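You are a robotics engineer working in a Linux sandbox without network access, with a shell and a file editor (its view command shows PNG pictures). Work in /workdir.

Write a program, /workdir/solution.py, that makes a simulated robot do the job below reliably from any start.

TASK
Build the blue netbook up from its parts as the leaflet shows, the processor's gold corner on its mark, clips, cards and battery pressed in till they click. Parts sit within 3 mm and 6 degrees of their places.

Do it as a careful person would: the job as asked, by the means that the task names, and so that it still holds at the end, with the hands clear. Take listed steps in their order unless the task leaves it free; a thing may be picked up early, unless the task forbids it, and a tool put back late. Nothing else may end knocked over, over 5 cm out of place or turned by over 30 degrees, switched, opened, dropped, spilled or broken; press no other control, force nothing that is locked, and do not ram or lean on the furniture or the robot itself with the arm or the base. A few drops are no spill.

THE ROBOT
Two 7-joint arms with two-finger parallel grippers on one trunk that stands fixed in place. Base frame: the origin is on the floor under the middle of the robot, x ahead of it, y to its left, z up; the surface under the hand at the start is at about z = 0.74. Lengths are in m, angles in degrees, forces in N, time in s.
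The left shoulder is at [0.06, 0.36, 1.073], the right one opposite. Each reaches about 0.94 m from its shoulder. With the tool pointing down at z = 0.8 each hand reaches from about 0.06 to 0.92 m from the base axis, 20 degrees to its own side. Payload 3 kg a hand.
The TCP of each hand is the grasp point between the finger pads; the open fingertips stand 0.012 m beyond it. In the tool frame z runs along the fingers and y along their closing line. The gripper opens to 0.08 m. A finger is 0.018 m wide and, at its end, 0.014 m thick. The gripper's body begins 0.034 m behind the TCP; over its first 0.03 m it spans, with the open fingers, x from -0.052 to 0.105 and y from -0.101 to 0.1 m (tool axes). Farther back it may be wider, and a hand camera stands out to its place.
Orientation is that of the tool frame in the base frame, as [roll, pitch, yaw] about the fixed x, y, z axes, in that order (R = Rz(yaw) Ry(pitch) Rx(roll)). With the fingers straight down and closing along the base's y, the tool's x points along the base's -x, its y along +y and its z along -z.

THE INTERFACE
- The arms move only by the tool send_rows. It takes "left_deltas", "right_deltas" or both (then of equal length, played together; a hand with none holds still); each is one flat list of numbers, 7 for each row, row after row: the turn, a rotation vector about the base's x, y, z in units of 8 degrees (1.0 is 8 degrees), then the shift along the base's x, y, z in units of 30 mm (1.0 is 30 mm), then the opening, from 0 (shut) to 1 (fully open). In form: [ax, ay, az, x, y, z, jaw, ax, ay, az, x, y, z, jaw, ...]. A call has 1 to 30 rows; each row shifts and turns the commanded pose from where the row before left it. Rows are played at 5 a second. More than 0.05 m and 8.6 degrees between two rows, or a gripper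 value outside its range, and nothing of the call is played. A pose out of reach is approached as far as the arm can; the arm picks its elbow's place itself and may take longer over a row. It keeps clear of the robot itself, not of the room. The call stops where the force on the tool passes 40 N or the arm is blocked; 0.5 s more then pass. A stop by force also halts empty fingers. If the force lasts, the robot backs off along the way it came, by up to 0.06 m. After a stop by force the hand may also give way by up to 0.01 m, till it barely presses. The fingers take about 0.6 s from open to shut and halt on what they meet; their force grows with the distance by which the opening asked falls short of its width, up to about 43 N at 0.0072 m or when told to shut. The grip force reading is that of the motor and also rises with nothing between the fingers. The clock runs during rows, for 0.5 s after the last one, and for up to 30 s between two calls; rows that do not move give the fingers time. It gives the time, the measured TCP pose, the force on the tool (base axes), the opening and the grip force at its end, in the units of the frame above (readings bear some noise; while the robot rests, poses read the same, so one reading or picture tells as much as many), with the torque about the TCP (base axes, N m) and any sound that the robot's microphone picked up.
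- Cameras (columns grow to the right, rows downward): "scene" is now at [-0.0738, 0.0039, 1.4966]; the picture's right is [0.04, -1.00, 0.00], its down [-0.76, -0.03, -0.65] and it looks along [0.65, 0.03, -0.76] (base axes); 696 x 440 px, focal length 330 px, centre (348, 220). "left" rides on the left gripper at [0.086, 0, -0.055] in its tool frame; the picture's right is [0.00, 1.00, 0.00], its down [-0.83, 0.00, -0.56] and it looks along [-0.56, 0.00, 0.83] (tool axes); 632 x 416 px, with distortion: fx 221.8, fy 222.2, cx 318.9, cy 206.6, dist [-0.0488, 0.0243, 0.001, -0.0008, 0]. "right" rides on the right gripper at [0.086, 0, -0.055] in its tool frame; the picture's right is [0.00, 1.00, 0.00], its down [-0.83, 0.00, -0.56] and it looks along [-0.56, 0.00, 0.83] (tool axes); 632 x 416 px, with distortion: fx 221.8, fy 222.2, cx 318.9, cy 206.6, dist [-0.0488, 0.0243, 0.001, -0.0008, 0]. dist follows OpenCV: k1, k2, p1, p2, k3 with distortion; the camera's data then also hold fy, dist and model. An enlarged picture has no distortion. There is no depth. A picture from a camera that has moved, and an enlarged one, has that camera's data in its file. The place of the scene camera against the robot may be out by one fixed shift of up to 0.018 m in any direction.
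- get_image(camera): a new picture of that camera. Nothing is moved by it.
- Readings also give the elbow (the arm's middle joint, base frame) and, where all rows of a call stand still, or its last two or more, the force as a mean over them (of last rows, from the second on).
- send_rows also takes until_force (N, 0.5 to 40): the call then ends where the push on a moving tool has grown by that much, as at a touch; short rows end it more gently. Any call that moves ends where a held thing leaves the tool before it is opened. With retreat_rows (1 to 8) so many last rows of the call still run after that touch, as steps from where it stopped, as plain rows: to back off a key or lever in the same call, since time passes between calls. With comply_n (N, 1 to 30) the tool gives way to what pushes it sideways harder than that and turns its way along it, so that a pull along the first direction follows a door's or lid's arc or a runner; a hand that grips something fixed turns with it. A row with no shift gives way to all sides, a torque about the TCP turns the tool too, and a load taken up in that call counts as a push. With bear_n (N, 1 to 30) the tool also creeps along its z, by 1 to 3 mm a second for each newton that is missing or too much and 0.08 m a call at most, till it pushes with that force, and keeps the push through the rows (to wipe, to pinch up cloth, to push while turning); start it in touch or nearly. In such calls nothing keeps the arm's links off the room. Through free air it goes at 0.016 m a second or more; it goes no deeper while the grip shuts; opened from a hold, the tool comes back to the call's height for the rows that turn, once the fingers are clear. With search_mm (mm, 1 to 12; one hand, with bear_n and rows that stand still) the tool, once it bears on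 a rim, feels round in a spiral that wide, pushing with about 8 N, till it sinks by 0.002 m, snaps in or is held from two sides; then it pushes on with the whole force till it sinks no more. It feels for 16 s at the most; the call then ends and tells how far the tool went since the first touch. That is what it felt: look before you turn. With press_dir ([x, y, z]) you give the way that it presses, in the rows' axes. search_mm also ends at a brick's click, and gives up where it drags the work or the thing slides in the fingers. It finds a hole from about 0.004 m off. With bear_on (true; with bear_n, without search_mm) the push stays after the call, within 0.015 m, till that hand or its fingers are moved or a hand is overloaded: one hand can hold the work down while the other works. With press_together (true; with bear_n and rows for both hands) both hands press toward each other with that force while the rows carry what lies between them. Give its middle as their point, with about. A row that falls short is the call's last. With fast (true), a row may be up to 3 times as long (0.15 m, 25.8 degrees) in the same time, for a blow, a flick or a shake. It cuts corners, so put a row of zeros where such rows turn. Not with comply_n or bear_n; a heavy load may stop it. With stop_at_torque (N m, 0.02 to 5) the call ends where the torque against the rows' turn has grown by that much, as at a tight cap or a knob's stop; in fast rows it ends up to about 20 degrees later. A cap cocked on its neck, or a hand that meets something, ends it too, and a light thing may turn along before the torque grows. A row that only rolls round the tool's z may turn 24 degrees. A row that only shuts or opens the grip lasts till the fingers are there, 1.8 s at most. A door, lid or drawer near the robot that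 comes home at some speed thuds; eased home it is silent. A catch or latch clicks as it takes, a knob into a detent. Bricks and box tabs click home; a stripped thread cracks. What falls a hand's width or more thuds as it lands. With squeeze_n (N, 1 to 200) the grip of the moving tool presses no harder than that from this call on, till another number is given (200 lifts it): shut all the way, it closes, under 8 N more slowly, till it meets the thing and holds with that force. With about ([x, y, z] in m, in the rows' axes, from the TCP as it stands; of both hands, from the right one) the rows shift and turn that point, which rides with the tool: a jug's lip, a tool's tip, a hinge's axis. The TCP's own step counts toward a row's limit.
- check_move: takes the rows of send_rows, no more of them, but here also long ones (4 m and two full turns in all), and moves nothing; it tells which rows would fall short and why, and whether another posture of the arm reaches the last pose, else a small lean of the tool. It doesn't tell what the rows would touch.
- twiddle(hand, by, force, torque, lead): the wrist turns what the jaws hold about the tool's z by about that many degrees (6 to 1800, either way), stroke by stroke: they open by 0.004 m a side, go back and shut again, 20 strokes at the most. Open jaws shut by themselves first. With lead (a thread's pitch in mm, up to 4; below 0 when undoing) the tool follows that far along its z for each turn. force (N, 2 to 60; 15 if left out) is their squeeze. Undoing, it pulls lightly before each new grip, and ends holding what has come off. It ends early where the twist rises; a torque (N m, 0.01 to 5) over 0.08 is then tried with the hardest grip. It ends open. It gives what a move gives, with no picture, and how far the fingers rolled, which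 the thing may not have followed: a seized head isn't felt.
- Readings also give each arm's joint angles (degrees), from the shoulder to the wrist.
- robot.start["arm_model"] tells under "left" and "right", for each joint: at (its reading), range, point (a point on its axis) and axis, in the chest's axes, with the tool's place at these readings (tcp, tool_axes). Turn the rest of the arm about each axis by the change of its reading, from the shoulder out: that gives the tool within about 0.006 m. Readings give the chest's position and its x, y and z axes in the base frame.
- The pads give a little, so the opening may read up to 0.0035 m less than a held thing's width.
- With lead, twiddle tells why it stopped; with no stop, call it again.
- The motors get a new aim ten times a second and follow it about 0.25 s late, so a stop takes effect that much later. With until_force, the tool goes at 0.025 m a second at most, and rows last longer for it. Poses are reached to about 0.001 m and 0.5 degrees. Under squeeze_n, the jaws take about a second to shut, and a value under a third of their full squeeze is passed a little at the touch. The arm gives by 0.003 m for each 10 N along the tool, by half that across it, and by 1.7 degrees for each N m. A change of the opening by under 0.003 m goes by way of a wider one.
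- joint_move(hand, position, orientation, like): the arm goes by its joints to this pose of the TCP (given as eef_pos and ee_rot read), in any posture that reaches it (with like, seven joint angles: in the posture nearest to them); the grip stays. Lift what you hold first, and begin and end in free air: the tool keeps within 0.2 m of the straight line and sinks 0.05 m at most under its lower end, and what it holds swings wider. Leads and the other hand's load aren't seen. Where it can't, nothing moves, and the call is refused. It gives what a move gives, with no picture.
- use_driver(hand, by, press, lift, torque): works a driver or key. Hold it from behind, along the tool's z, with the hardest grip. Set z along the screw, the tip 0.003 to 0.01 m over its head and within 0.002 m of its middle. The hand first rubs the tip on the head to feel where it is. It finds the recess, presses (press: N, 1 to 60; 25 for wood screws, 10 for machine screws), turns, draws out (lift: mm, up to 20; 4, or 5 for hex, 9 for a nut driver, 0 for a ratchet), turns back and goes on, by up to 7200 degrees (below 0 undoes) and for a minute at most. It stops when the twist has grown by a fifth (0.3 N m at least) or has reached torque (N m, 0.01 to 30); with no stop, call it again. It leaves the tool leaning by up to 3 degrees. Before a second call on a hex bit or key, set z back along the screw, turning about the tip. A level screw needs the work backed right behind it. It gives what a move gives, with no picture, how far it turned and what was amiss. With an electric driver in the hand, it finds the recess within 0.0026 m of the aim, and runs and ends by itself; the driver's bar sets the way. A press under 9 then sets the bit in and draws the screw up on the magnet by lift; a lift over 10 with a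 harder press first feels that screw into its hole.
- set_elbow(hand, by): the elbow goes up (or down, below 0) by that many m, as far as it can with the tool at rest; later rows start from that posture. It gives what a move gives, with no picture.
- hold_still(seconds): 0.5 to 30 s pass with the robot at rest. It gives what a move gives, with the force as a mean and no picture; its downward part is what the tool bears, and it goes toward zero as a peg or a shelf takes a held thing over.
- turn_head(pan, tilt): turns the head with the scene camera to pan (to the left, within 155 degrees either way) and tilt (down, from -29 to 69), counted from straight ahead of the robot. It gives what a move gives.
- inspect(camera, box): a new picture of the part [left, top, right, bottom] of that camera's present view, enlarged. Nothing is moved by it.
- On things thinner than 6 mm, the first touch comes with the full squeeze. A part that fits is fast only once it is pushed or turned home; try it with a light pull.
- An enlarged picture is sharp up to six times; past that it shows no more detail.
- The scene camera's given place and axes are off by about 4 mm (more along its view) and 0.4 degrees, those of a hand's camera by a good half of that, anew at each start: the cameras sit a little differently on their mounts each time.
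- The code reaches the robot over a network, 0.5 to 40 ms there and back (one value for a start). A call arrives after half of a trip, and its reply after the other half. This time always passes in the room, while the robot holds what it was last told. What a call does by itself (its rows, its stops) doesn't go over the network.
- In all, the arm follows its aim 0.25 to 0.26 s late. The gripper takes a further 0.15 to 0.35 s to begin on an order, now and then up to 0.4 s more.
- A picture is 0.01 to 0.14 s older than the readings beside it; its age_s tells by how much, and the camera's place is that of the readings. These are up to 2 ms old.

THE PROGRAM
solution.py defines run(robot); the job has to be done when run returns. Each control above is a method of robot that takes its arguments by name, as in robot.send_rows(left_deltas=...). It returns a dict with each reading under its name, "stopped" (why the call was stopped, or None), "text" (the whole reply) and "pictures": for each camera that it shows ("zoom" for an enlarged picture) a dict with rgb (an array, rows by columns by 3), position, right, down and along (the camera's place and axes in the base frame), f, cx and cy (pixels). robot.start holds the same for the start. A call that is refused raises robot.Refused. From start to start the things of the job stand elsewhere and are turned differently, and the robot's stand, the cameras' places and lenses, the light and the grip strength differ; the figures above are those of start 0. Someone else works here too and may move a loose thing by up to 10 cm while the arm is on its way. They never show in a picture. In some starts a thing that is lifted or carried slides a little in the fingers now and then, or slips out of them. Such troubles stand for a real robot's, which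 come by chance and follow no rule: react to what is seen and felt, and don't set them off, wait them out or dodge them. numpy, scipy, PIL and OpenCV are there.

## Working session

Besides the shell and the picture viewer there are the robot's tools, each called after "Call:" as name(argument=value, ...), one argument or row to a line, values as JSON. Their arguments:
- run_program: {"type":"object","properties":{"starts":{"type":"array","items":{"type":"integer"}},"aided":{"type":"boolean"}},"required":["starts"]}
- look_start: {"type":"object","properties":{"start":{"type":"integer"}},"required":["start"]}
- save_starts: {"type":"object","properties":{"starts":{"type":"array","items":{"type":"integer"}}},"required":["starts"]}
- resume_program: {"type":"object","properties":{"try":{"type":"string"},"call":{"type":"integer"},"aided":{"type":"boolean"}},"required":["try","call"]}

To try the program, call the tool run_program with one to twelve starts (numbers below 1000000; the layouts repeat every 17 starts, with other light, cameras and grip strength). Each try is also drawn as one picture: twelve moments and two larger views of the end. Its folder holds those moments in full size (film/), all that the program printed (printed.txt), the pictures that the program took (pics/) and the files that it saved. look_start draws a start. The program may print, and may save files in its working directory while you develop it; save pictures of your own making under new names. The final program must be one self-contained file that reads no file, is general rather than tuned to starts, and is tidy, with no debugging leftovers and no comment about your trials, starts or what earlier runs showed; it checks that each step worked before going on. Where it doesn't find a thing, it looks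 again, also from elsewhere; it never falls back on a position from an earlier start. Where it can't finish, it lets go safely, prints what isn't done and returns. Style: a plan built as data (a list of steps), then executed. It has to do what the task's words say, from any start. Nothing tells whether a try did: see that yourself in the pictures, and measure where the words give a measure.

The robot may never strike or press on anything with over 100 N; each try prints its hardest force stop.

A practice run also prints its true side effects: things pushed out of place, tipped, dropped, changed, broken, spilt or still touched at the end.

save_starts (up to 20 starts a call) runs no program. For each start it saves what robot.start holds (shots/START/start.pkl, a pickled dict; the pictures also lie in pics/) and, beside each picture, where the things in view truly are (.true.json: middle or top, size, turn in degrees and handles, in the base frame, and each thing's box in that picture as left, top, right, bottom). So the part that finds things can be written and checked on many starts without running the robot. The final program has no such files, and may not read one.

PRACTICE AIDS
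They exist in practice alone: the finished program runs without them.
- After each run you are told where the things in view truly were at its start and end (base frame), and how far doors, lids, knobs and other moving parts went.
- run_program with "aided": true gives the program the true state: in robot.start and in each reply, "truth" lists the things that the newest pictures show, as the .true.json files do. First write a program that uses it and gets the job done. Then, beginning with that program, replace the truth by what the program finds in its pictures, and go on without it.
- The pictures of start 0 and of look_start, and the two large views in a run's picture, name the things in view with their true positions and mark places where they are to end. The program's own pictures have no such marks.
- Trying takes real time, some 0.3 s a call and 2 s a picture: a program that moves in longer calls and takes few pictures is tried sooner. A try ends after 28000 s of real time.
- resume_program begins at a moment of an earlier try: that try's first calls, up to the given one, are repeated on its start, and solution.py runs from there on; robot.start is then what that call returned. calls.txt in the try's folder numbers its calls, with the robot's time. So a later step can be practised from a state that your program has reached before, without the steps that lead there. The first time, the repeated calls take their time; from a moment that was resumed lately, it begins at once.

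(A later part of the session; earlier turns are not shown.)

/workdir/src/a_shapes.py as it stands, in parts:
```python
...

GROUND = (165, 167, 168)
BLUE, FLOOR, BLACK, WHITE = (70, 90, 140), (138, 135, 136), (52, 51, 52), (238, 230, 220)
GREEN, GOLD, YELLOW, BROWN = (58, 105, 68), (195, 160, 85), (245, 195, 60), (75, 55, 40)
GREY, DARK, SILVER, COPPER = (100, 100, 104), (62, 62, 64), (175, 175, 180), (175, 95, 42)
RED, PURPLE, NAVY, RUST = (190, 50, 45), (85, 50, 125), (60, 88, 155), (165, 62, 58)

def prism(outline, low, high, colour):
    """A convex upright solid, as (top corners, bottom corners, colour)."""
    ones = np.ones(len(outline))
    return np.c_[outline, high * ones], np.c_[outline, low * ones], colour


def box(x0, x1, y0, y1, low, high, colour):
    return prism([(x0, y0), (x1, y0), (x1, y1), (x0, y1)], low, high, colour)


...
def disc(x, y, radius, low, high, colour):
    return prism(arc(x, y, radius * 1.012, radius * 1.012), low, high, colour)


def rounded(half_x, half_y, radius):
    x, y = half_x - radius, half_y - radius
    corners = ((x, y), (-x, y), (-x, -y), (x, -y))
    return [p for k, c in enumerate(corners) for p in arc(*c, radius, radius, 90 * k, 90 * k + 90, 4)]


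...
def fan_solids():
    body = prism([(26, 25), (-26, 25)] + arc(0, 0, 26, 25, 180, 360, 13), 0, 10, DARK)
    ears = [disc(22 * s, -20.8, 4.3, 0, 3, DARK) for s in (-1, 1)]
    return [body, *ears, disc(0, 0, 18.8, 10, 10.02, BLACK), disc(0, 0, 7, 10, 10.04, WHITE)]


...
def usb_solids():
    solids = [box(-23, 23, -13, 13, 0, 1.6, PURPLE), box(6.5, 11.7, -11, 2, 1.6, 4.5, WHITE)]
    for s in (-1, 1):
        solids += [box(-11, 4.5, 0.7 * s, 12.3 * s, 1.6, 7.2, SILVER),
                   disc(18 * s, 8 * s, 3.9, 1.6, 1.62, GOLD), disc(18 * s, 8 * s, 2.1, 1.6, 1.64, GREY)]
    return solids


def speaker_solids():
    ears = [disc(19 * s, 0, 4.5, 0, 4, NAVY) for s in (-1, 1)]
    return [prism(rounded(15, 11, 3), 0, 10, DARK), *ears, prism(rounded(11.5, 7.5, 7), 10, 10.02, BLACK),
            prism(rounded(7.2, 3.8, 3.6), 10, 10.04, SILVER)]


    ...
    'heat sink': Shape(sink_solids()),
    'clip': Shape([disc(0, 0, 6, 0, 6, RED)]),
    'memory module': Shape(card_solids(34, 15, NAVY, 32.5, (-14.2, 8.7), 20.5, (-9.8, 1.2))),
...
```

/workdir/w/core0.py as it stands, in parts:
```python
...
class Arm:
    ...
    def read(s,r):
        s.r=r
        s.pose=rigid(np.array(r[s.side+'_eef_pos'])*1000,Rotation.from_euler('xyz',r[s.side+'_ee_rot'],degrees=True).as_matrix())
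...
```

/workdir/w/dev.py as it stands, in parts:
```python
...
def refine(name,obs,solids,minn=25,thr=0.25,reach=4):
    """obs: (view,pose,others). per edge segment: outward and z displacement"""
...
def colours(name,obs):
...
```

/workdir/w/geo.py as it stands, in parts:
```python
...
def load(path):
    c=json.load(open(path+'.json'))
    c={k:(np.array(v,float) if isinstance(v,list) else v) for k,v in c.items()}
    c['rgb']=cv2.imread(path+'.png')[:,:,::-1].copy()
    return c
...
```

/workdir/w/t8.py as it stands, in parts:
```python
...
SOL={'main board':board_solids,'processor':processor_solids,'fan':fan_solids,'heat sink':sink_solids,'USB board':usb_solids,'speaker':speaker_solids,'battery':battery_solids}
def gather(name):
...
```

```bash
cd /workdir && cat w/t8.py w/t4.py w/geo.py solution.py; python3 -c "
import json
for t in json.load(open('shots/0/pics/000_scene.true.json'))['things']: print(t)"
```

```text
from dev import *
import pickle
C=pickle.load(open('cal.pkl','rb')); S=survey(0); G={h:gain_of(S[h+'wide450_0']) for h in 'lr'}
L=[l for l in pickle.load(open('../runs/004_start0/log.pkl','rb')) if l[1]=='inspect']; F=sorted(glob.glob('/workdir/runs/004_start0/pics/*_zoom.png')); V={}
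for l,f in zip(L,F):
    h=l[2]['camera']; st=l[5]; p=load(f[:-4]); p['tool']=rigid(np.array(st[h+'_eef_pos'])*1000,Rotation.from_euler('xyz',st[h+'_ee_rot'],degrees=True).as_matrix())
    V[int(f[-12:-9])]=hv(p,G[h[0]],C[0,h[0]],w=st[h+'_width']*1000,eef=True)
T=truth(0)+[dict(name='battery',centre=[.756,.319,0],yaw=-84)]
SOL={'main board':board_solids,'processor':processor_solids,'fan':fan_solids,'heat sink':sink_solids,'USB board':usb_solids,'speaker':speaker_solids,'battery':battery_solids}
def gather(name):
    shape=SHAPES[name]; out=[]
    for t in [t for t in T if NAMES[name] in t['name']]:
        c=np.array(t['centre'])*1000; p=at(c[0],c[1],740+RESTS[name],t['yaw'])@at(*-shape.middle[:2]); sp=(1,1,.02,.02,.02,1)
        if name=='heat sink': p=p@twist([0,0,-5,0,0,0]); p=p@twist([0,0,0,3.5,0,0]); sp=(2,2,2,3,3,1)
        vs=[v for v in V.values() if v.holds(v.project(apply(p,shape.middle)),30) and v.pixel_size(p[:3,3])<.45]
        if not vs: continue
        p,s=fit(shape,p,vs,sp); p,s=fit(shape,p,vs,sp); print(name,len(vs),'%.2f'%s,apply(p,shape.middle)-c,round(yaw_of(p),1),t['yaw'],p[2])
        for v in vs: out.append((v,fit(shape,p,[v],(.15,.15,.02,.02,.02,.05))[0],()))
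    return out
if __name__=='__main__':
    ims=[]
    for name in sys.argv[1:]:
        obs=gather(name); colours(name,obs)
        obs.sort(key=lambda o:o[0].pixel_size(o[1][:3,3]))
        for v,p,_ in obs[:3]:
            im=overlay(v,[(SHAPES[name],p)],zoom=2,crop=20); k=min(520/im.shape[1],260/im.shape[0]); ims.append(cv2.resize(im,None,fx=k,fy=k,interpolation=cv2.INTER_AREA))
        ims+=[ims[-1]*0]*(-len(ims)%3)
    grid('a',ims,3)
from dev import *
import pickle
for eef in (True,):
  out={}; D=[]; E=[]
  for i in range(17):
    S=survey(i); t=truth(i)[0]; c=np.array(t['centre'])*1000; T=at(c[0],c[1],740,t['yaw']); r=[]
    for h in 'lr':
        g=gain_of(S[h+'wide450_0'])
        vs=[hv(S[h+k],g,eef=eef) for k in ('cal0','cal1','cal2','wide450_0','wide640_0')]
        m,p,e=calibrate(vs,T); out[i,h]=m; r.append(p); E.append(np.r_[(p-T)[:2,3],e])
        if eef: print(i if h=='l' else "  |",six(m),'%.2f'%e,end=' ')
    D.append(six(inv(r[0])@r[1])[[0,1,5]])
    if eef: print('diff',D[-1])
    out[i]=r[0]
  print(eef,'L-R rms',np.sqrt(np.mean(np.square(D),0)),'vs truth',np.sqrt(np.mean(np.square(E),0)))
pickle.dump(out,open('cal.pkl','wb'))
import numpy as np, json, cv2
def load(path):
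    c=json.load(open(path+'.json'))
    c={k:(np.array(v,float) if isinstance(v,list) else v) for k,v in c.items()}
    c['rgb']=cv2.imread(path+'.png')[:,:,::-1].copy()
    return c
def ray(c,u,v):
    return c['right']*(u-c['cx'])/c['f']+c['down']*(v-c['cy'])/c.get('fy',c['f'])+c['along']
def onz(c,u,v,z):
    d=ray(c,u,v); return c['position']+d*(z-c['position'][2])/d[2]
import numpy as np, time, pickle
from scipy.spatial.transform import Rotation
TABLE=740.0
DOWN=np.diag([-1.,1.,-1.])
MOUNT=np.array([86.,0,-55.])
def wrap(a): return (a+180)%360-180
def turn(v): return Rotation.from_rotvec(v,degrees=True).as_matrix()
def rotvec(m): return Rotation.from_matrix(m).as_rotvec(degrees=True)
def rigid(pos=(0,0,0),rot=np.eye(3)):
    T=np.eye(4); T[:3,:3]=rot; T[:3,3]=pos; return T
def tool(pos,yaw=0,pitch=0): return rigid(pos,turn([0,0,yaw])@turn([0,-pitch,0])@DOWN)
def eye(pos,yaw=0,pitch=0):
    T=tool(pos,yaw,pitch); T[:3,3]-=T[:3,:3]@MOUNT; return T
class Arm:
    def __init__(s,robot,side,log):
        s.robot=robot; s.side=side; s.sign=1 if side=='left' else -1; s.shoulder=np.array([60,360*s.sign,1073.]); s.jaw=1.0; s.log=log; s.read(robot.start)
    def read(s,r):
        s.r=r
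        s.pose=rigid(np.array(r[s.side+'_eef_pos'])*1000,Rotation.from_euler('xyz',r[s.side+'_ee_rot'],degrees=True).as_matrix())
    def split(s,T):
        d=T[:3,3]-s.shoulder; mid=np.degrees(np.arctan2(d[1],d[0]))-45*s.sign
        yaw=mid+wrap(np.degrees(np.arctan2(-T[0,1],T[1,1]))-mid)
        return yaw,rotvec(turn([0,0,-yaw])@T[:3,:3]@DOWN)
    def move(s,T,jaw=None,step=45,**k):
        t0=time.time()
        if jaw is not None: s.jaw=jaw
        (y0,l0),(y1,l1)=s.split(s.pose),s.split(T); d=T[:3,3]-s.pose[:3,3]
        n=int(np.ceil(max(0.5,np.linalg.norm(d)/step,np.hypot(y1-y0,np.linalg.norm(l1-l0))/8)))
        Rs=[turn([0,0,y0+(y1-y0)*t])@turn(l0+(l1-l0)*t) for t in np.linspace(0,1,n+1)]
        rows=[[*(rotvec(b@a.T)/8),*(d/n/30),s.jaw] for a,b in zip(Rs,Rs[1:])]
        for i in range(0,n,30):
            r=s.robot.send_rows(**{s.side+'_deltas':[float(v) for row in rows[i:i+30] for v in row]},**k); s.read(r)
        e=s.pose[:3,3]-T[:3,3]
        s.log.append(dict(side=s.side,target=T,pose=s.pose,joints=r[s.side+'_joint angles'],n=n,t=r['time_s'],real=time.time()-t0,stopped=r['stopped'],text=r['text']))
        if np.linalg.norm(e)>5 or r['stopped']: print(s.side,'short',np.round(e),r['stopped'])
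        return r
    def snap(s,box,tag):
        t0=time.time(); r=s.robot.inspect(camera=s.side,box=box)
        s.log.append(dict(side=s.side,tag=tag,pic={k:v for k,v in r['pictures']['zoom'].items() if k!='rgb'},pose=s.pose,real=time.time()-t0,truth=r.get('truth')))
        return r
def run(robot):
    log=[]; t0=time.time()
    arms=[Arm(robot,s,log) for s in ('left','right')]
    ch=[t for t in robot.start['truth'] if 'chassis' in t['name']][0]
    c=np.array(ch['centre'])*1000
    arms[1].move(tool([330,-500,1000]))
    for a in arms:
        g=a.sign
        for x,y,p in ((450,230,-14),(640,230,-3)):
            for k,(dx,dy) in enumerate(((0,0),(35,-35))):
                a.move(eye([x+dx,(y+dy)*g,1100],0,p),jaw=0)
                a.snap([0,0,632,416],f'wide{x}_{k}')
                if k==0:
                    a.snap([20,40,340,250],f'half{x}_0'); a.snap([296,40,616,250],f'half{x}_1')
        az=np.degrees(np.arctan2(c[1]-a.shoulder[1],c[0]-a.shoulder[0]))
        for k,(yaw,pitch,dist,off) in enumerate(((60*g,0,240,22),(-30*g,-20,260,25),(-120*g,0,240,22))):
            u=turn([0,0,az+yaw])@[-np.sin(np.radians(off)),0,np.cos(np.radians(off))]
            a.move(eye(c+u*dist,az+yaw,pitch))
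            v=206.6+222*np.tan(np.radians(off-pitch-34.25))
            v=max(v,128)
            a.snap([124,int(v-128),514,int(v+128)],f'cal{k}')
        a.move(tool([330,500*g,1000]))
    s=robot.start['pictures']['scene']
    for x in (480,790):
        for y in (-260,260):
            q=np.array([x,y,740])/1000-s['position']; u=s['cx']+s['f']*(q@s['right'])/(q@s['along']); v=s['cy']+s['f']*(q@s['down'])/(q@s['along'])
            w=110 if x<600 else 90
            robot.inspect(camera='scene',box=[int(u-w),int(v-w*.63),int(u+w),int(v+w*.63)])
    pickle.dump(log,open('log.pkl','wb'))
    print('real',time.time()-t0)
{'name': 'blue netbook chassis', 'centre': [0.514, 0.105, 0.753], 'size': [0.27, 0.185, 0.027], 'yaw': -151.0, 'tilt': 0, 'foot_top_z': [0.74, 0.767], 'box': [275, 190, 371, 284]}
{'name': 'green main board', 'centre': [0.73, 0.097, 0.758], 'size': [0.24, 0.056, 0.013], 'yaw': -92.0, 'tilt': 0, 'foot_top_z': [0.751, 0.764], 'box': [292, 173, 367, 190]}
{'name': 'netbook processor', 'centre': [0.609, -0.142, 0.753], 'size': [0.03, 0.03, 0.004], 'yaw': -113.0, 'tilt': 0, 'foot_top_z': [0.751, 0.754], 'box': [399, 207, 411, 217]}
{'name': 'blower fan', 'centre': [0.671, 0.388, 0.745], 'size': [0.053, 0.05, 0.01], 'yaw': 138.0, 'tilt': 0, 'foot_top_z': [0.74, 0.75], 'box': [226, 185, 249, 201]}
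{'name': 'blower fan', 'centre': [0.636, 0.297, 0.745], 'size': [0.053, 0.05, 0.01], 'yaw': -97.0, 'tilt': 0, 'foot_top_z': [0.74, 0.75], 'box': [252, 193, 274, 209]}
{'name': 'copper heat sink', 'centre': [0.507, 0.366, 0.746], 'size': [0.132, 0.112, 0.015], 'yaw': 6.0, 'tilt': 5, 'foot_top_z': [0.734, 0.759], 'box': [203, 213, 250, 252]}
{'name': 'purple usb board', 'centre': [0.563, -0.248, 0.755], 'size': [0.046, 0.026, 0.007], 'yaw': -113.0, 'tilt': 0, 'foot_top_z': [0.751, 0.758], 'box': [434, 219, 451, 231]}
{'name': 'yellow clock cell', 'centre': [0.586, -0.195, 0.753], 'size': [0.02, 0.02, 0.004], 'yaw': -113.0, 'tilt': 0, 'foot_top_z': [0.751, 0.755], 'box': [420, 215, 427, 221]}
{'name': 'grey netbook speaker', 'centre': [0.72, -0.181, 0.745], 'size': [0.048, 0.022, 0.01], 'yaw': 168.0, 'tilt': 0, 'foot_top_z': [0.74, 0.75], 'box': [410, 184, 419, 195]}
{'name': 'grey netbook speaker', 'centre': [0.822, -0.213, 0.745], 'size': [0.048, 0.022, 0.01], 'yaw': 136.0, 'tilt': 0, 'foot_top_z': [0.74, 0.75], 'box': [416, 164, 426, 173]}
{'name': 'red retaining clip', 'centre': [0.739, -0.138, 0.743], 'size': [0.012, 0.012, 0.006], 'yaw': 15.0, 'tilt': 0, 'foot_top_z': [0.74, 0.746]}
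{'name': 'red retaining clip', 'centre': [0.716, -0.049, 0.743], 'size': [0.012, 0.012, 0.006], 'yaw': 76.0, 'tilt': 0, 'foot_top_z': [0.74, 0.746]}
{'name': 'blue memory module', 'centre': [0.5, -0.106, 0.753], 'size': [0.068, 0.03, 0.004], 'yaw': -113.0, 'tilt': 0, 'foot_top_z': [0.751, 0.755], 'box': [382, 232, 408, 248]}
{'name': 'blue memory module', 'centre': [0.463, -0.193, 0.753], 'size': [0.068, 0.03, 0.004], 'yaw': -113.0, 'tilt': 0, 'foot_top_z': [0.751, 0.755], 'box': [414, 243, 441, 261]}
{'name': 'black storage card', 'centre': [0.554, -0.126, 0.753], 'size': [0.042, 0.022, 0.004], 'yaw': -113.0, 'tilt': 0, 'foot_top_z': [0.751, 0.755], 'box': [393, 220, 409, 230]}
{'name': 'red wireless card', 'centre': [0.518, -0.209, 0.753], 'size': [0.03, 0.022, 0.004], 'yaw': -113.0, 'tilt': 0, 'foot_top_z': [0.751, 0.755], 'box': [425, 232, 437, 241]}
```

View /workdir/start0/pics/000_scene.png

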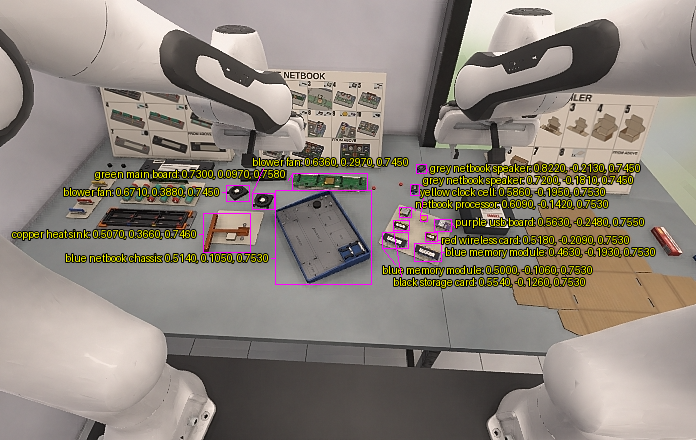

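View /workdir/w/a.png

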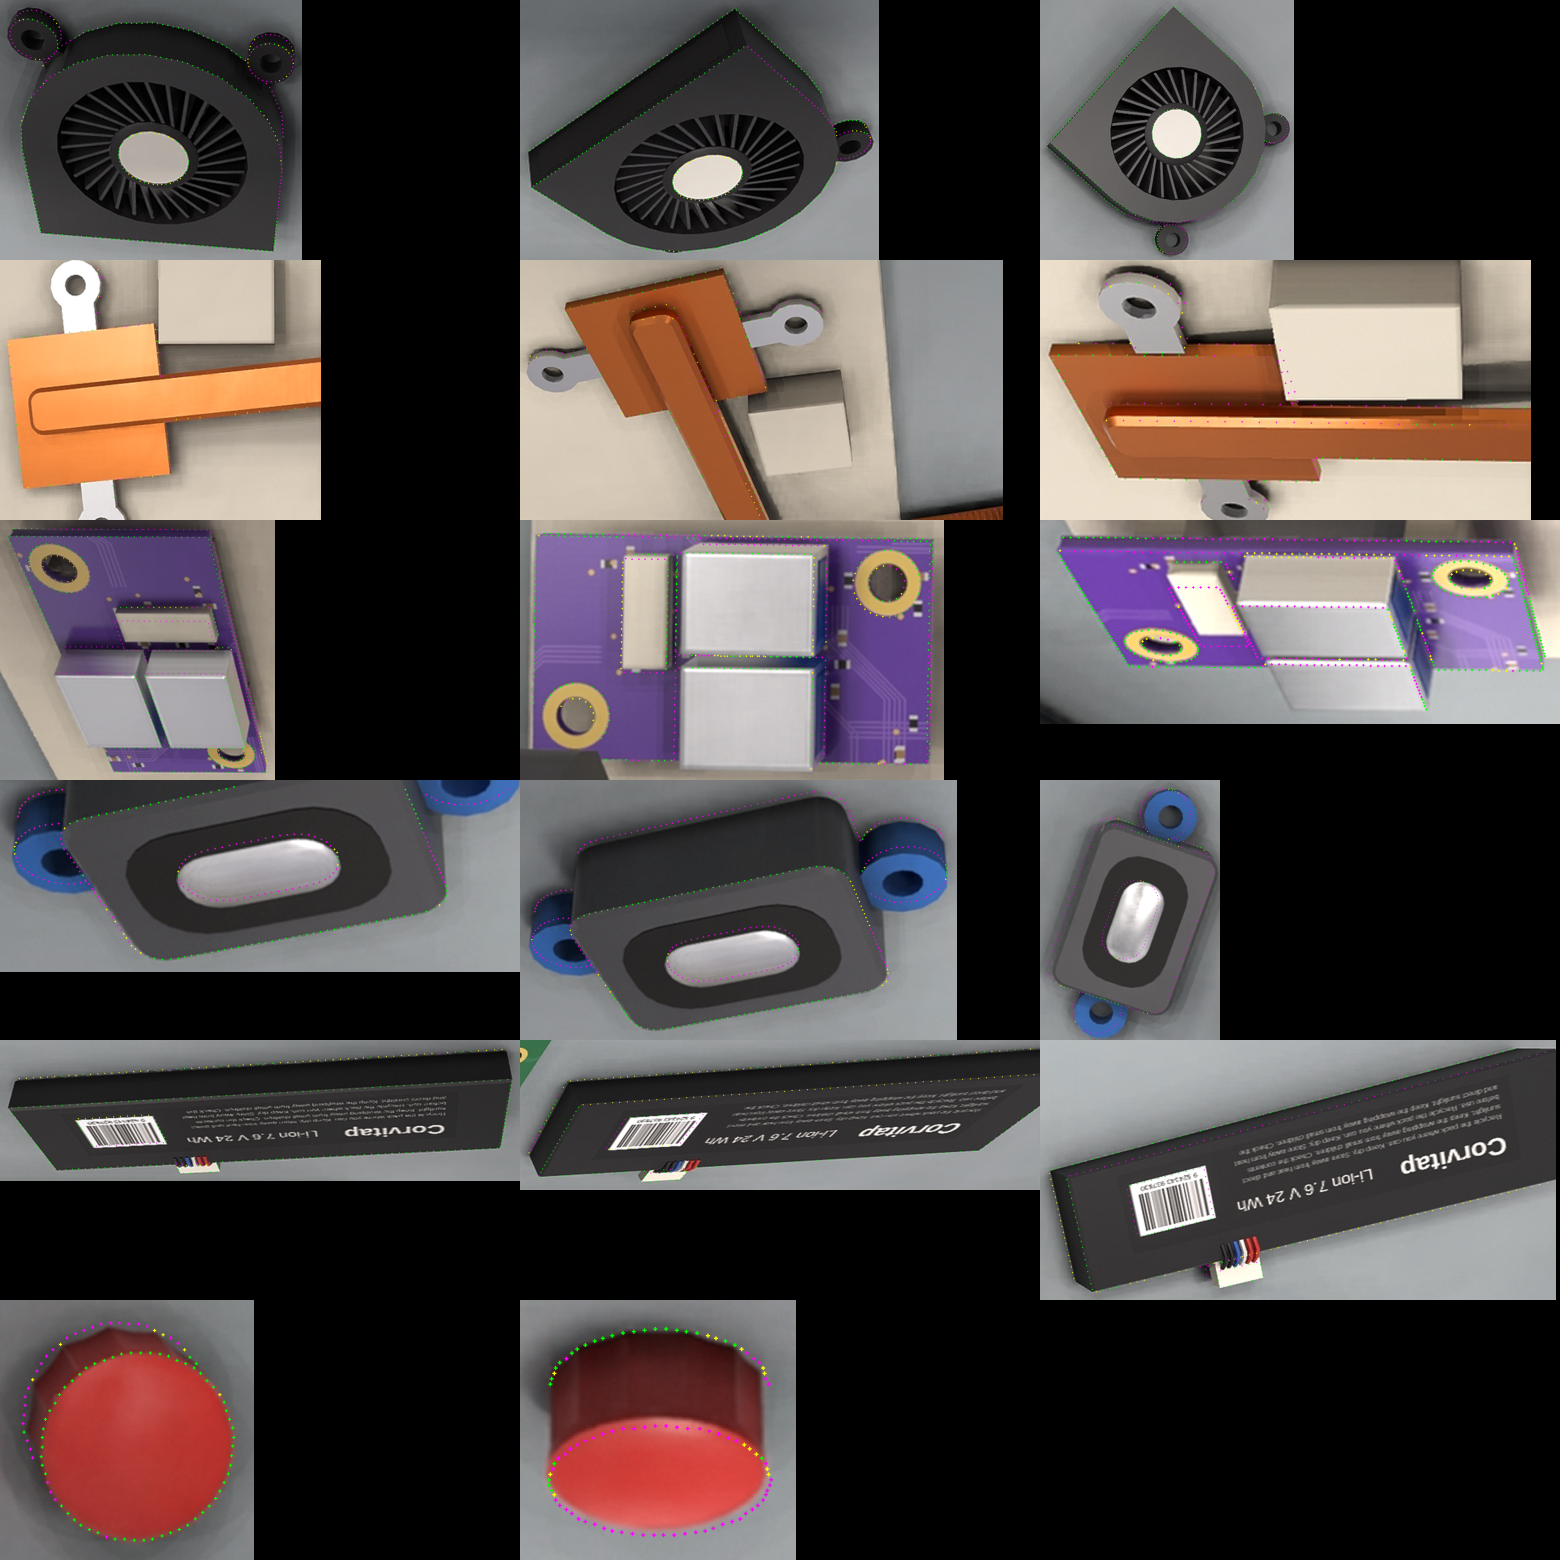

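```bash
cd /workdir && python3 - <<'E'
import re
s=open('src/a_shapes.py').read()
s=s.replace("GREY, DARK, SILVER, COPPER = (100, 100, 104), (62, 62, 64),","GREY, DARK, SILVER, COPPER = (100, 100, 104), (80, 78, 80),")
s=s.replace("RED, PURPLE, NAVY, RUST = (190, 50, 45), (85, 50, 125),","RED, PURPLE, NAVY, RUST = (198, 60, 55), (100, 68, 142),")
s=s.replace("GROUND = (165, 167, 168)","GROUND, SHADE = (165, 167, 168), (26, 24, 26)")
s=s.replace("ears = [disc(22 * s, -20.8, 4.3, 0, 3, DARK) for s in (-1, 1)]","ears = [disc(22 * s, -20.8, 4.1, 0, 2.5, DARK) for s in (-1, 1)]")
s=s.replace("disc(0, 0, 18.8, 10, 10.02, BLACK)","disc(0, 0, 18.8, 10, 10.02, SHADE)")
s=s.replace("""    return [prism(rounded(15, 11, 3), 0, 10, DARK), *ears, prism(rounded(11.5, 7.5, 7), 10, 10.02, BLACK),
            prism(rounded(7.2, 3.8, 3.6), 10, 10.04, SILVER)]""","""    return [prism(rounded(15, 11, 3), 0, 9.4, GREY), *ears, prism(rounded(11.5, 7.5, 7), 9.4, 9.42, BLACK),
            prism(rounded(7.2, 3.8, 3.6), 9.6, 10.0, SILVER)]""")
s=s.replace("disc(0, 0, 6, 0, 6, RED)","disc(0, 0, 5.9, 0, 5.6, RED)")
s=s.replace("box(6.5, 11.7, -11, 2, 1.6, 4.5, WHITE)","box(6.5, 11.7, -11, 2, 1.6, 3.8, WHITE)")
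open('src/a_shapes.py','w').write(s)
E
cd w && cat > t9.py <<'E'
from t8 import *
for name in sys.argv[1:]:
    obs=gather(name); colours(name,obs)
    sol={**SOL,'clip':lambda:[disc(0,0,5.9,0,5.6,RED)]}[name]()
    refine(name,obs,sol,minn=12,thr=.2,reach=5)
E
python3 t9.py speaker clip fan 'USB board' 'main board' processor
```

```text
speaker 3 0.55 [-0.4  -0.42 -0.  ] 168.1 168.0 [  0.  -0.   1. 740.]
   colour (42, 42, 44) 3 [46. 46. 49.] +- [ 9.  9. 11.]
   colour (52, 51, 52) 3 [44. 42. 42.] +- [3. 3. 3.]
   colour (60, 88, 155) 3 [ 51.  87. 139.] +- [4. 3. 5.]
   colour (100, 100, 104) 3 [79. 77. 80.] +- [8. 8. 8.]
   colour (165, 167, 168) 3 [150. 152. 155.] +- [9. 9. 9.]
   colour (175, 175, 180) 3 [170. 167. 171.] +- [15. 15. 13.]
   colour (25, 37, 65) 2 [24. 40. 67.] +- [4. 5. 7.]
 0 t +X at [14.7  2.5  9.4] n=84 ok=0.58 out 0.06 up 0.07 rms 0.08
 0 b +Y at [ 0.  10.9  0. ] n=42 ok=1.00 out -0.22 up -0.30 rms 0.02
 1 t +Y at [-19.   4.   4.] n=28 ok=0.79 out 0.30 up 0.35 rms 0.04
 1 t -X at [-23.   0.   4.] n=36 ok=0.94 out 0.42 up 0.16 rms 0.03
 1 t -Y at [-19.  -4.   4.] n=24 ok=0.62 out 0.53 up 0.10 rms 0.03
 1 b +Y at [-19.   4.   0.] n=20 ok=0.35
 2 t +X at [23.  0.  4.] n=26 ok=0.92 out 0.15 up 0.43 rms 0.04
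 2 t +Y at [19.  4.  4.] n=24 ok=0.75 out 0.13 up 0.36 rms 0.04
 2 t -X at [15.  0.  4.] n=15 ok=0.87 out 0.19 up 0.41 rms 0.10
 2 t -Y at [19. -4.  4.] n=36 ok=0.64 out 0.03 up 0.60 rms 0.04
 2 b +X at [23.  0.  0.] n=18 ok=0.94 out 0.25 up 0.23 rms 0.06
 2 b +Y at [19.  4.  0.] n=21 ok=0.67 out 0.22 up -0.00 rms 0.03
 3 t +X at [11.2 -0.   9.4] n=33 ok=1.00 out 0.17 up 0.35 rms 0.11
 3 t +Y at [2.3 6.7 9.4] n=84 ok=1.00 out 0.15 up 0.42 rms 0.15
 3 t -X at [-10.4   0.    9.4] n=63 ok=0.48 out 0.44 up 0.16 rms 0.08
 3 t -Y at [ 2.3 -6.7  9.4] n=84 ok=0.68 out 0.21 up 0.49 rms 0.06
 4 t -X at [-6.6  0.  10. ] n=39 ok=1.00 out 0.23 up 0.08 rms 0.02
clip 2 0.88 [ 0.07 -0.2  -0.21] 15.0 15.0 [  0.     0.     1.   739.99]
   colour (83, 25, 23) 2 [88. 36. 35.] +- [2. 3. 3.]
   colour (165, 167, 168) 2 [144. 147. 150.] +- [16. 17. 17.]
   colour (198, 60, 55) 2 [198.  62.  57.] +- [16.  7.  7.]
fan 2 0.85 [ 0.36 -0.16  0.02] 138.0 138.0 [ -0.   0.   1. 740.]
fan 3 0.83 [0.61 0.35 0.02] -97.0 -97.0 [  0.   0.   1. 740.]
   colour (26, 24, 26) 5 [22. 20. 22.] +- [10. 10. 10.]
   colour (34, 33, 34) 5 [28. 28. 28.] +- [9. 9. 9.]
   colour (80, 78, 80) 5 [86. 82. 82.] +- [16. 15. 15.]
   colour (165, 167, 168) 5 [139. 142. 144.] +- [16. 15. 15.]
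   colour (238, 230, 220) 5 [229. 219. 208.] +- [26. 28. 28.]
 0 b +X at [24.  -3.8  0. ] n=40 ok=0.90 out 0.03 up 0.21 rms 0.05
 0 b -X at [-24.   -3.8   0. ] n=122 ok=0.67 out 0.01 up 0.40 rms 0.06
 1 t +X at [-18.3 -20.8   2.5] n=29 ok=0.69 out 0.53 up 1.03 rms 0.09
 1 t +Y at [-22.  -17.1   2.5] n=30 ok=0.77 out 0.17 up 0.99 rms 0.08
 1 t -X at [-25.7 -20.8   2.5] n=32 ok=0.94 out 0.43 up 0.74 rms 0.16
 1 t -Y at [-22.  -24.5   2.5] n=32 ok=0.62 out 0.65 up 0.90 rms 0.04
 1 b +Y at [-22.  -17.1   0. ] n=13 ok=0.77 out -0.05 up -0.62 rms 0.03
 1 b -X at [-25.7 -20.8   0. ] n=18 ok=1.00 out 0.32 up -0.10 rms 0.10
 1 b -Y at [-22.  -24.5   0. ] n=16 ok=1.00 out 0.67 up 0.03 rms 0.03
 2 t +X at [ 25.7 -20.8   2.5] n=40 ok=0.72 out 0.42 up 0.94 rms 0.12
 2 t +Y at [ 22.  -17.1   2.5] n=25 ok=0.84 out 0.25 up 0.96 rms 0.07
 2 t -X at [ 18.3 -20.8   2.5] n=22 ok=0.82 out 0.29 up 0.74 rms 0.12
 2 t -Y at [ 22.  -24.5   2.5] n=40 ok=0.72 out 0.49 up 0.77 rms 0.15
 2 b -X at [ 18.3 -20.8   0. ] n=13 ok=0.77 out 0.60 up 0.27 rms 0.06
 2 b -Y at [ 22.  -24.5   0. ] n=18 ok=0.94 out 0.76 up 0.17 rms 0.04
 4 t +X at [ 6.3  0.  10. ] n=60 ok=1.00 out 0.01 up -0.34 rms 0.04
 4 t +Y at [ 0.   6.3 10. ] n=60 ok=1.00 out -0.06 up -0.28 rms 0.04
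 4 t -X at [-6.3  0.  10. ] n=60 ok=1.00 out -0.02 up -0.34 rms 0.04
 4 t -Y at [ 0.  -6.3 10. ] n=60 ok=1.00 out 0.08 up -0.36 rms 0.05
USB board 6 0.66 [ 0.04 -0.24 -0.4 ] -113.4 -113.0 [ -0.  -0.   1. 751.]
   colour (100, 68, 142) 6 [103.  74. 145.] +- [12.  5. 21.]
   colour (165, 167, 168) 6 [174. 175. 165.] +- [15. 14. 15.]
   colour (175, 175, 180) 6 [185. 183. 186.] +- [17. 16. 15.]
   colour (238, 230, 220) 6 [209. 197. 180.] +- [36. 34. 31.]
   colour (74, 74, 76) 5 [113. 104. 116.] +- [43. 40. 25.]
   colour (100, 97, 92) 4 [120. 111. 104.] +- [33. 32. 23.]
   colour (100, 100, 104) 4 [45. 35. 52.] +- [19. 19. 15.]
   colour (195, 160, 85) 4 [189. 159.  97.] +- [38. 32. 22.]
   colour (42, 29, 60) 2 [67. 50. 88.] +- [22. 15. 27.]
 0 t -Y at [  0.  -13.    1.6] n=366 ok=0.94 out 0.04 up -0.38 rms 0.25
 0 b +X at [23.  0.  0.] n=68 ok=0.18 out -0.09 up 0.00 rms 0.01
 0 b -X at [-23.   0.   0.] n=136 ok=0.62 out 0.18 up 0.49 rms 0.06
 1 t +X at [11.7 -4.5  3.8] n=102 ok=0.83 out 0.34 up -0.55 rms 0.04
 1 t +Y at [9.1 2.  3.8] n=42 ok=0.98 out 0.06 up -0.56 rms 0.03
 1 t -X at [ 6.5 -4.5  3.8] n=80 ok=0.88 out -0.44 up -0.40 rms 0.07
 1 t -Y at [  9.1 -11.    3.8] n=42 ok=0.86 out 0.09 up -0.88 rms 0.14
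 1 b +X at [11.7 -4.5  1.6] n=34 ok=0.91 out 0.29 up -0.00 rms 0.02
 1 b -X at [ 6.5 -4.5  1.6] n=44 ok=0.95 out 1.79 up 3.30 rms 0.04
 2 t +X at [ 4.5 -6.5  7.2] n=90 ok=0.99 out -0.47 up -0.11 rms 0.10
 2 t -X at [-11.   -6.5   7.2] n=89 ok=1.00 out 0.15 up -0.22 rms 0.10
 2 t -Y at [ -3.2 -12.3   7.2] n=126 ok=0.99 out -0.18 up -0.74 rms 0.09
 2 b +X at [ 4.5 -6.5  1.6] n=30 ok=0.60 out 0.87 up -0.00 rms 0.06
 2 b -X at [-11.   -6.5   1.6] n=60 ok=0.75 out 2.56 up 5.38 rms 0.30
 2 b -Y at [ -3.2 -12.3   1.6] n=126 ok=0.57 out 1.00 up 0.43 rms 0.14
 3 t -Y at [-18.  -11.5   1.6] n=48 ok=1.00 out -0.10 up -0.21 rms 0.06
 4 t +X at [-16.1  -8.    1.6] n=16 ok=1.00 out 0.09 up -0.21 rms 0.05
 4 t +Y at [-18.   -6.1   1.6] n=22 ok=1.00 out 0.21 up -0.34 rms 0.06
 5 t +X at [4.5 6.5 7.2] n=60 ok=0.98 out -0.54 up -0.21 rms 0.04
 5 t -X at [-11.    6.5   7.2] n=79 ok=1.00 out 0.16 up -0.21 rms 0.07
 5 t -Y at [-3.2  0.7  7.2] n=126 ok=0.99 out -0.17 up -0.56 rms 0.03
 5 b +X at [4.5 6.5 1.6] n=30 ok=0.40 out 0.73 up -0.00 rms 0.18
 5 b -X at [-11.    6.5   1.6] n=60 ok=0.68 out 0.68 up 1.27 rms 0.33
 5 b -Y at [-3.2  0.7  1.6] n=48 ok=0.92 out -0.24 up -1.39 rms 0.06
 7 t +Y at [18.   9.9  1.6] n=16 ok=1.00 out 0.25 up -0.31 rms 0.05
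 7 t -Y at [18.   6.1  1.6] n=24 ok=1.00 out 0.25 up 0.34 rms 0.09
main board 4 0.79 [ 0.62 -0.29 -3.4 ] -91.7 -92.0 [  0.   0.   1. 751.]
   colour (22, 21, 22) 4 [16. 17. 16.] +- [3. 2. 3.]
   colour (52, 51, 52) 4 [51. 49. 50.] +- [3. 3. 3.]
   colour (58, 105, 68) 4 [50. 99. 64.] +- [2. 5. 2.]
   colour (75, 55, 40) 4 [72. 61. 54.] +- [4. 3. 3.]
   colour (80, 78, 80) 4 [55. 53. 52.] +- [10.  9.  9.]
   colour (100, 100, 104) 4 [101.  98.  97.] +- [6. 6. 7.]
   colour (165, 167, 168) 4 [120. 122. 123.] +- [10. 10.  9.]
   colour (195, 160, 85) 4 [162. 133.  66.] +- [9. 8. 4.]
   colour (238, 230, 220) 4 [214. 202. 184.] +- [16. 16. 15.]
   colour (245, 195, 60) 4 [235. 182.  45.] +- [13. 10.  9.]
   colour (42, 42, 44) 3 [30. 67. 42.] +- [4. 8. 5.]
   colour (100, 97, 92) 3 [92. 89. 77.] +- [3. 3. 2.]
   colour (32, 23, 17) 2 [25. 23. 19.] +- [0. 1. 1.]
   colour (24, 44, 29) 1 [33. 54. 41.] +- [0. 0. 0.]
 0 t +X at [120.    0.    1.6] n=31 ok=1.00 out 0.51 up -0.41 rms 0.02
 0 t -X at [-120.     0.     1.6] n=44 ok=1.00 out -0.27 up 0.42 rms 0.02
 0 t -Y at [  0.  -28.    1.6] n=267 ok=0.88 out -0.03 up -0.26 rms 0.07
 0 b -Y at [  0. -28.   0.] n=267 ok=0.53 out -0.12 up 0.29 rms 0.08
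 1 t +X at [17.6  0.   3.6] n=40 ok=1.00 out 0.39 up -1.20 rms 0.09
 1 t -X at [-17.6   0.    3.6] n=56 ok=0.91 out 0.42 up -0.50 rms 0.14
 1 t -Y at [  0.  -17.6   3.6] n=48 ok=0.81 out 0.37 up 0.06 rms 0.17
 1 b -X at [-17.6   0.    1.6] n=28 ok=0.89 out 0.51 up -0.00 rms 0.20
 1 b -Y at [  0.  -17.6   1.6] n=56 ok=1.00 out 0.23 up 0.22 rms 0.03
 2 t +X at [13.3  0.   3.6] n=44 ok=1.00 out 0.04 up 0.37 rms 0.03
 2 t -X at [-13.3   0.    3.6] n=32 ok=1.00 out 0.06 up 0.27 rms 0.01
 3 b -Y at [ 27.  -27.7   1.6] n=24 ok=1.00 out -0.47 up -0.24 rms 0.09
 4 t -X at [-14.3  -9.8   3.6] n=16 ok=1.00 out 0.07 up 0.33 rms 0.02
13 t +X at [-52.4 -19.3   3.1] n=12 ok=1.00 out 0.02 up 0.92 rms 0.02
13 b +X at [-52.4 -19.3   1.6] n=12 ok=1.00 out -0.39 up -1.07 rms 0.03
20 t -X at [-103.    6.    4.] n=21 ok=1.00 out -0.05 up 0.20 rms 0.06
21 t +X at [-37.   6.   4.] n=42 ok=0.86 out 0.56 up 2.40 rms 0.08
21 t -X at [-43.   6.   4.] n=44 ok=0.95 out 0.17 up -0.35 rms 0.09
22 t -Y at [-70.   21.5   5.4] n=57 ok=1.00 out 0.08 up -0.96 rms 0.02
28 t +X at [-33.7  -7.8   6.6] n=12 ok=0.83 out 0.22 up 1.31 rms 0.17
30 t +X at [-33.7  19.8   6.6] n=12 ok=0.75
31 t +X at [-23.1   0.    7.2] n=16 ok=1.00 out -0.00 up -0.29 rms 0.08
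31 t +Y at [-26.    2.9   7.2] n=16 ok=0.88 out -0.22 up 0.57 rms 0.18
31 t -X at [-28.9   0.    7.2] n=16 ok=1.00 out 0.01 up -0.32 rms 0.05
31 t -Y at [-26.   -2.9   7.2] n=16 ok=1.00 out -0.05 up -0.33 rms 0.03
33 t +X at [103.   6.   4.] n=16 ok=1.00 out 0.36 up -0.29 rms 0.06
33 t -X at [97.  6.  4.] n=22 ok=1.00 out -0.24 up -0.12 rms 0.01
34 t +Y at [70.  25.   5.4] n=56 ok=1.00 out 0.29 up -0.17 rms 0.03
34 t -Y at [70.  21.5  5.4] n=56 ok=1.00 out -0.01 up -0.94 rms 0.03
36 t -X at [33.7 -7.8  6.6] n=12 ok=1.00 out -0.21 up -0.08 rms 0.03
38 t -X at [33.7 19.8  6.6] n=12 ok=0.92 out -0.07 up 0.36 rms 0.07
43 t +X at [28.9  0.   7.2] n=16 ok=1.00 out -0.00 up -0.21 rms 0.05
43 t +Y at [26.   2.9  7.2] n=16 ok=0.75 out -0.11 up 0.26 rms 0.14
43 t -X at [23.1  0.   7.2] n=16 ok=1.00 out -0.05 up -0.27 rms 0.05
43 t -Y at [26.  -2.9  7.2] n=16 ok=1.00 out -0.06 up -0.28 rms 0.02
43 b -X at [23.1  0.   1.6] n=12 ok=0.92 out 0.46 up 2.12 rms 0.07
43 b -Y at [26.  -2.9  1.6] n=16 ok=1.00 out 0.08 up 0.23 rms 0.04
44 t -Y at [-12.4 -17.3   5.4] n=12 ok=1.00 out 0.67 up 0.60 rms 0.32
44 b -Y at [-12.4 -17.3   3.6] n=12 ok=0.33
45 t -X at [-17.3 -12.4   5.4] n=12 ok=0.83 out -0.57 up 7.42 rms 0.11
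46 t +Y at [-12.4  17.3   5.4] n=16 ok=0.94 out 0.75 up -0.31 rms 0.08
46 t -Y at [-12.4  15.3   5.4] n=12 ok=1.00 out -0.44 up -1.22 rms 0.17
46 b -Y at [-12.4  15.3   3.6] n=12 ok=1.00 out -0.03 up -0.28 rms 0.05
47 t -X at [-17.3  12.4   5.4] n=12 ok=1.00 out -0.62 up 7.80 rms 0.06
48 t -Y at [ 12.4 -17.3   5.4] n=12 ok=0.83 out 0.52 up 0.00 rms 0.01
48 b -Y at [ 12.4 -17.3   3.6] n=12 ok=0.25
49 t +X at [ 17.3 -12.4   5.4] n=16 ok=0.75 out 1.85 up -13.14 rms 0.04
50 t +Y at [12.4 17.3  5.4] n=16 ok=0.94 out 0.43 up 0.00 rms 0.14
50 t -Y at [12.4 15.3  5.4] n=12 ok=1.00 out -0.38 up -1.17 rms 0.16
51 t +X at [17.3 12.4  5.4] n=16 ok=0.94 out 0.43 up 0.32 rms 0.05
processor 6 0.81 [ 0.16  0.26 -0.3 ] -113.4 -113.0 [  0.   0.   1. 751.]
   colour (58, 105, 68) 6 [68. 92. 72.] +- [8. 6. 7.]
   colour (165, 167, 168) 6 [178. 180. 175.] +- [13. 11. 12.]
   colour (175, 175, 180) 6 [180. 176. 175.] +- [37. 36. 35.]
   colour (245, 195, 60) 4 [269. 211.  64.] +- [7. 6. 7.]
   colour (24, 44, 29) 2 [45. 62. 43.] +- [1. 4. 2.]
   colour (74, 74, 76) 2 [53. 57. 44.] +- [0. 2. 1.]
   colour (103, 82, 25) 2 [115.  84.  22.] +- [60. 46. 12.]
 0 t +X at [15.   0.   1.3] n=293 ok=0.95 out 0.12 up 0.20 rms 0.07
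 0 t -X at [-15.    0.    1.3] n=133 ok=1.00 out 0.75 up -1.19 rms 0.06
 0 b +X at [15.  0.  0.] n=294 ok=0.83 out -0.33 up -0.15 rms 0.14
 0 b -Y at [  0. -15.   0.] n=294 ok=0.90 out -0.16 up -0.31 rms 0.13
 1 t +X at [11.4  2.7  3.2] n=224 ok=1.00 out -0.49 up -0.44 rms 0.13
 1 t +Y at [ 0.  11.5  3.2] n=143 ok=1.00 out -0.40 up 0.50 rms 0.05
 1 t -X at [-11.3  -0.    3.2] n=144 ok=0.99 out 0.12 up -0.36 rms 0.07
 1 t -Y at [  2.7 -11.4   3.2] n=207 ok=1.00 out -0.24 up -0.42 rms 0.07
 1 b +X at [11.4  2.7  1.3] n=34 ok=1.00 out -0.99 up 0.16 rms 0.02
 1 b -Y at [  2.7 -11.4   1.3] n=33 ok=1.00 out -0.46 up 0.77 rms 0.03
 2 t -X at [-15.  -10.    3.4] n=96 ok=1.00 out -0.22 up 0.07 rms 0.23
 2 b -Y at [-10.  -15.    1.3] n=96 ok=0.99 out -0.28 up -0.11 rms 0.08
```

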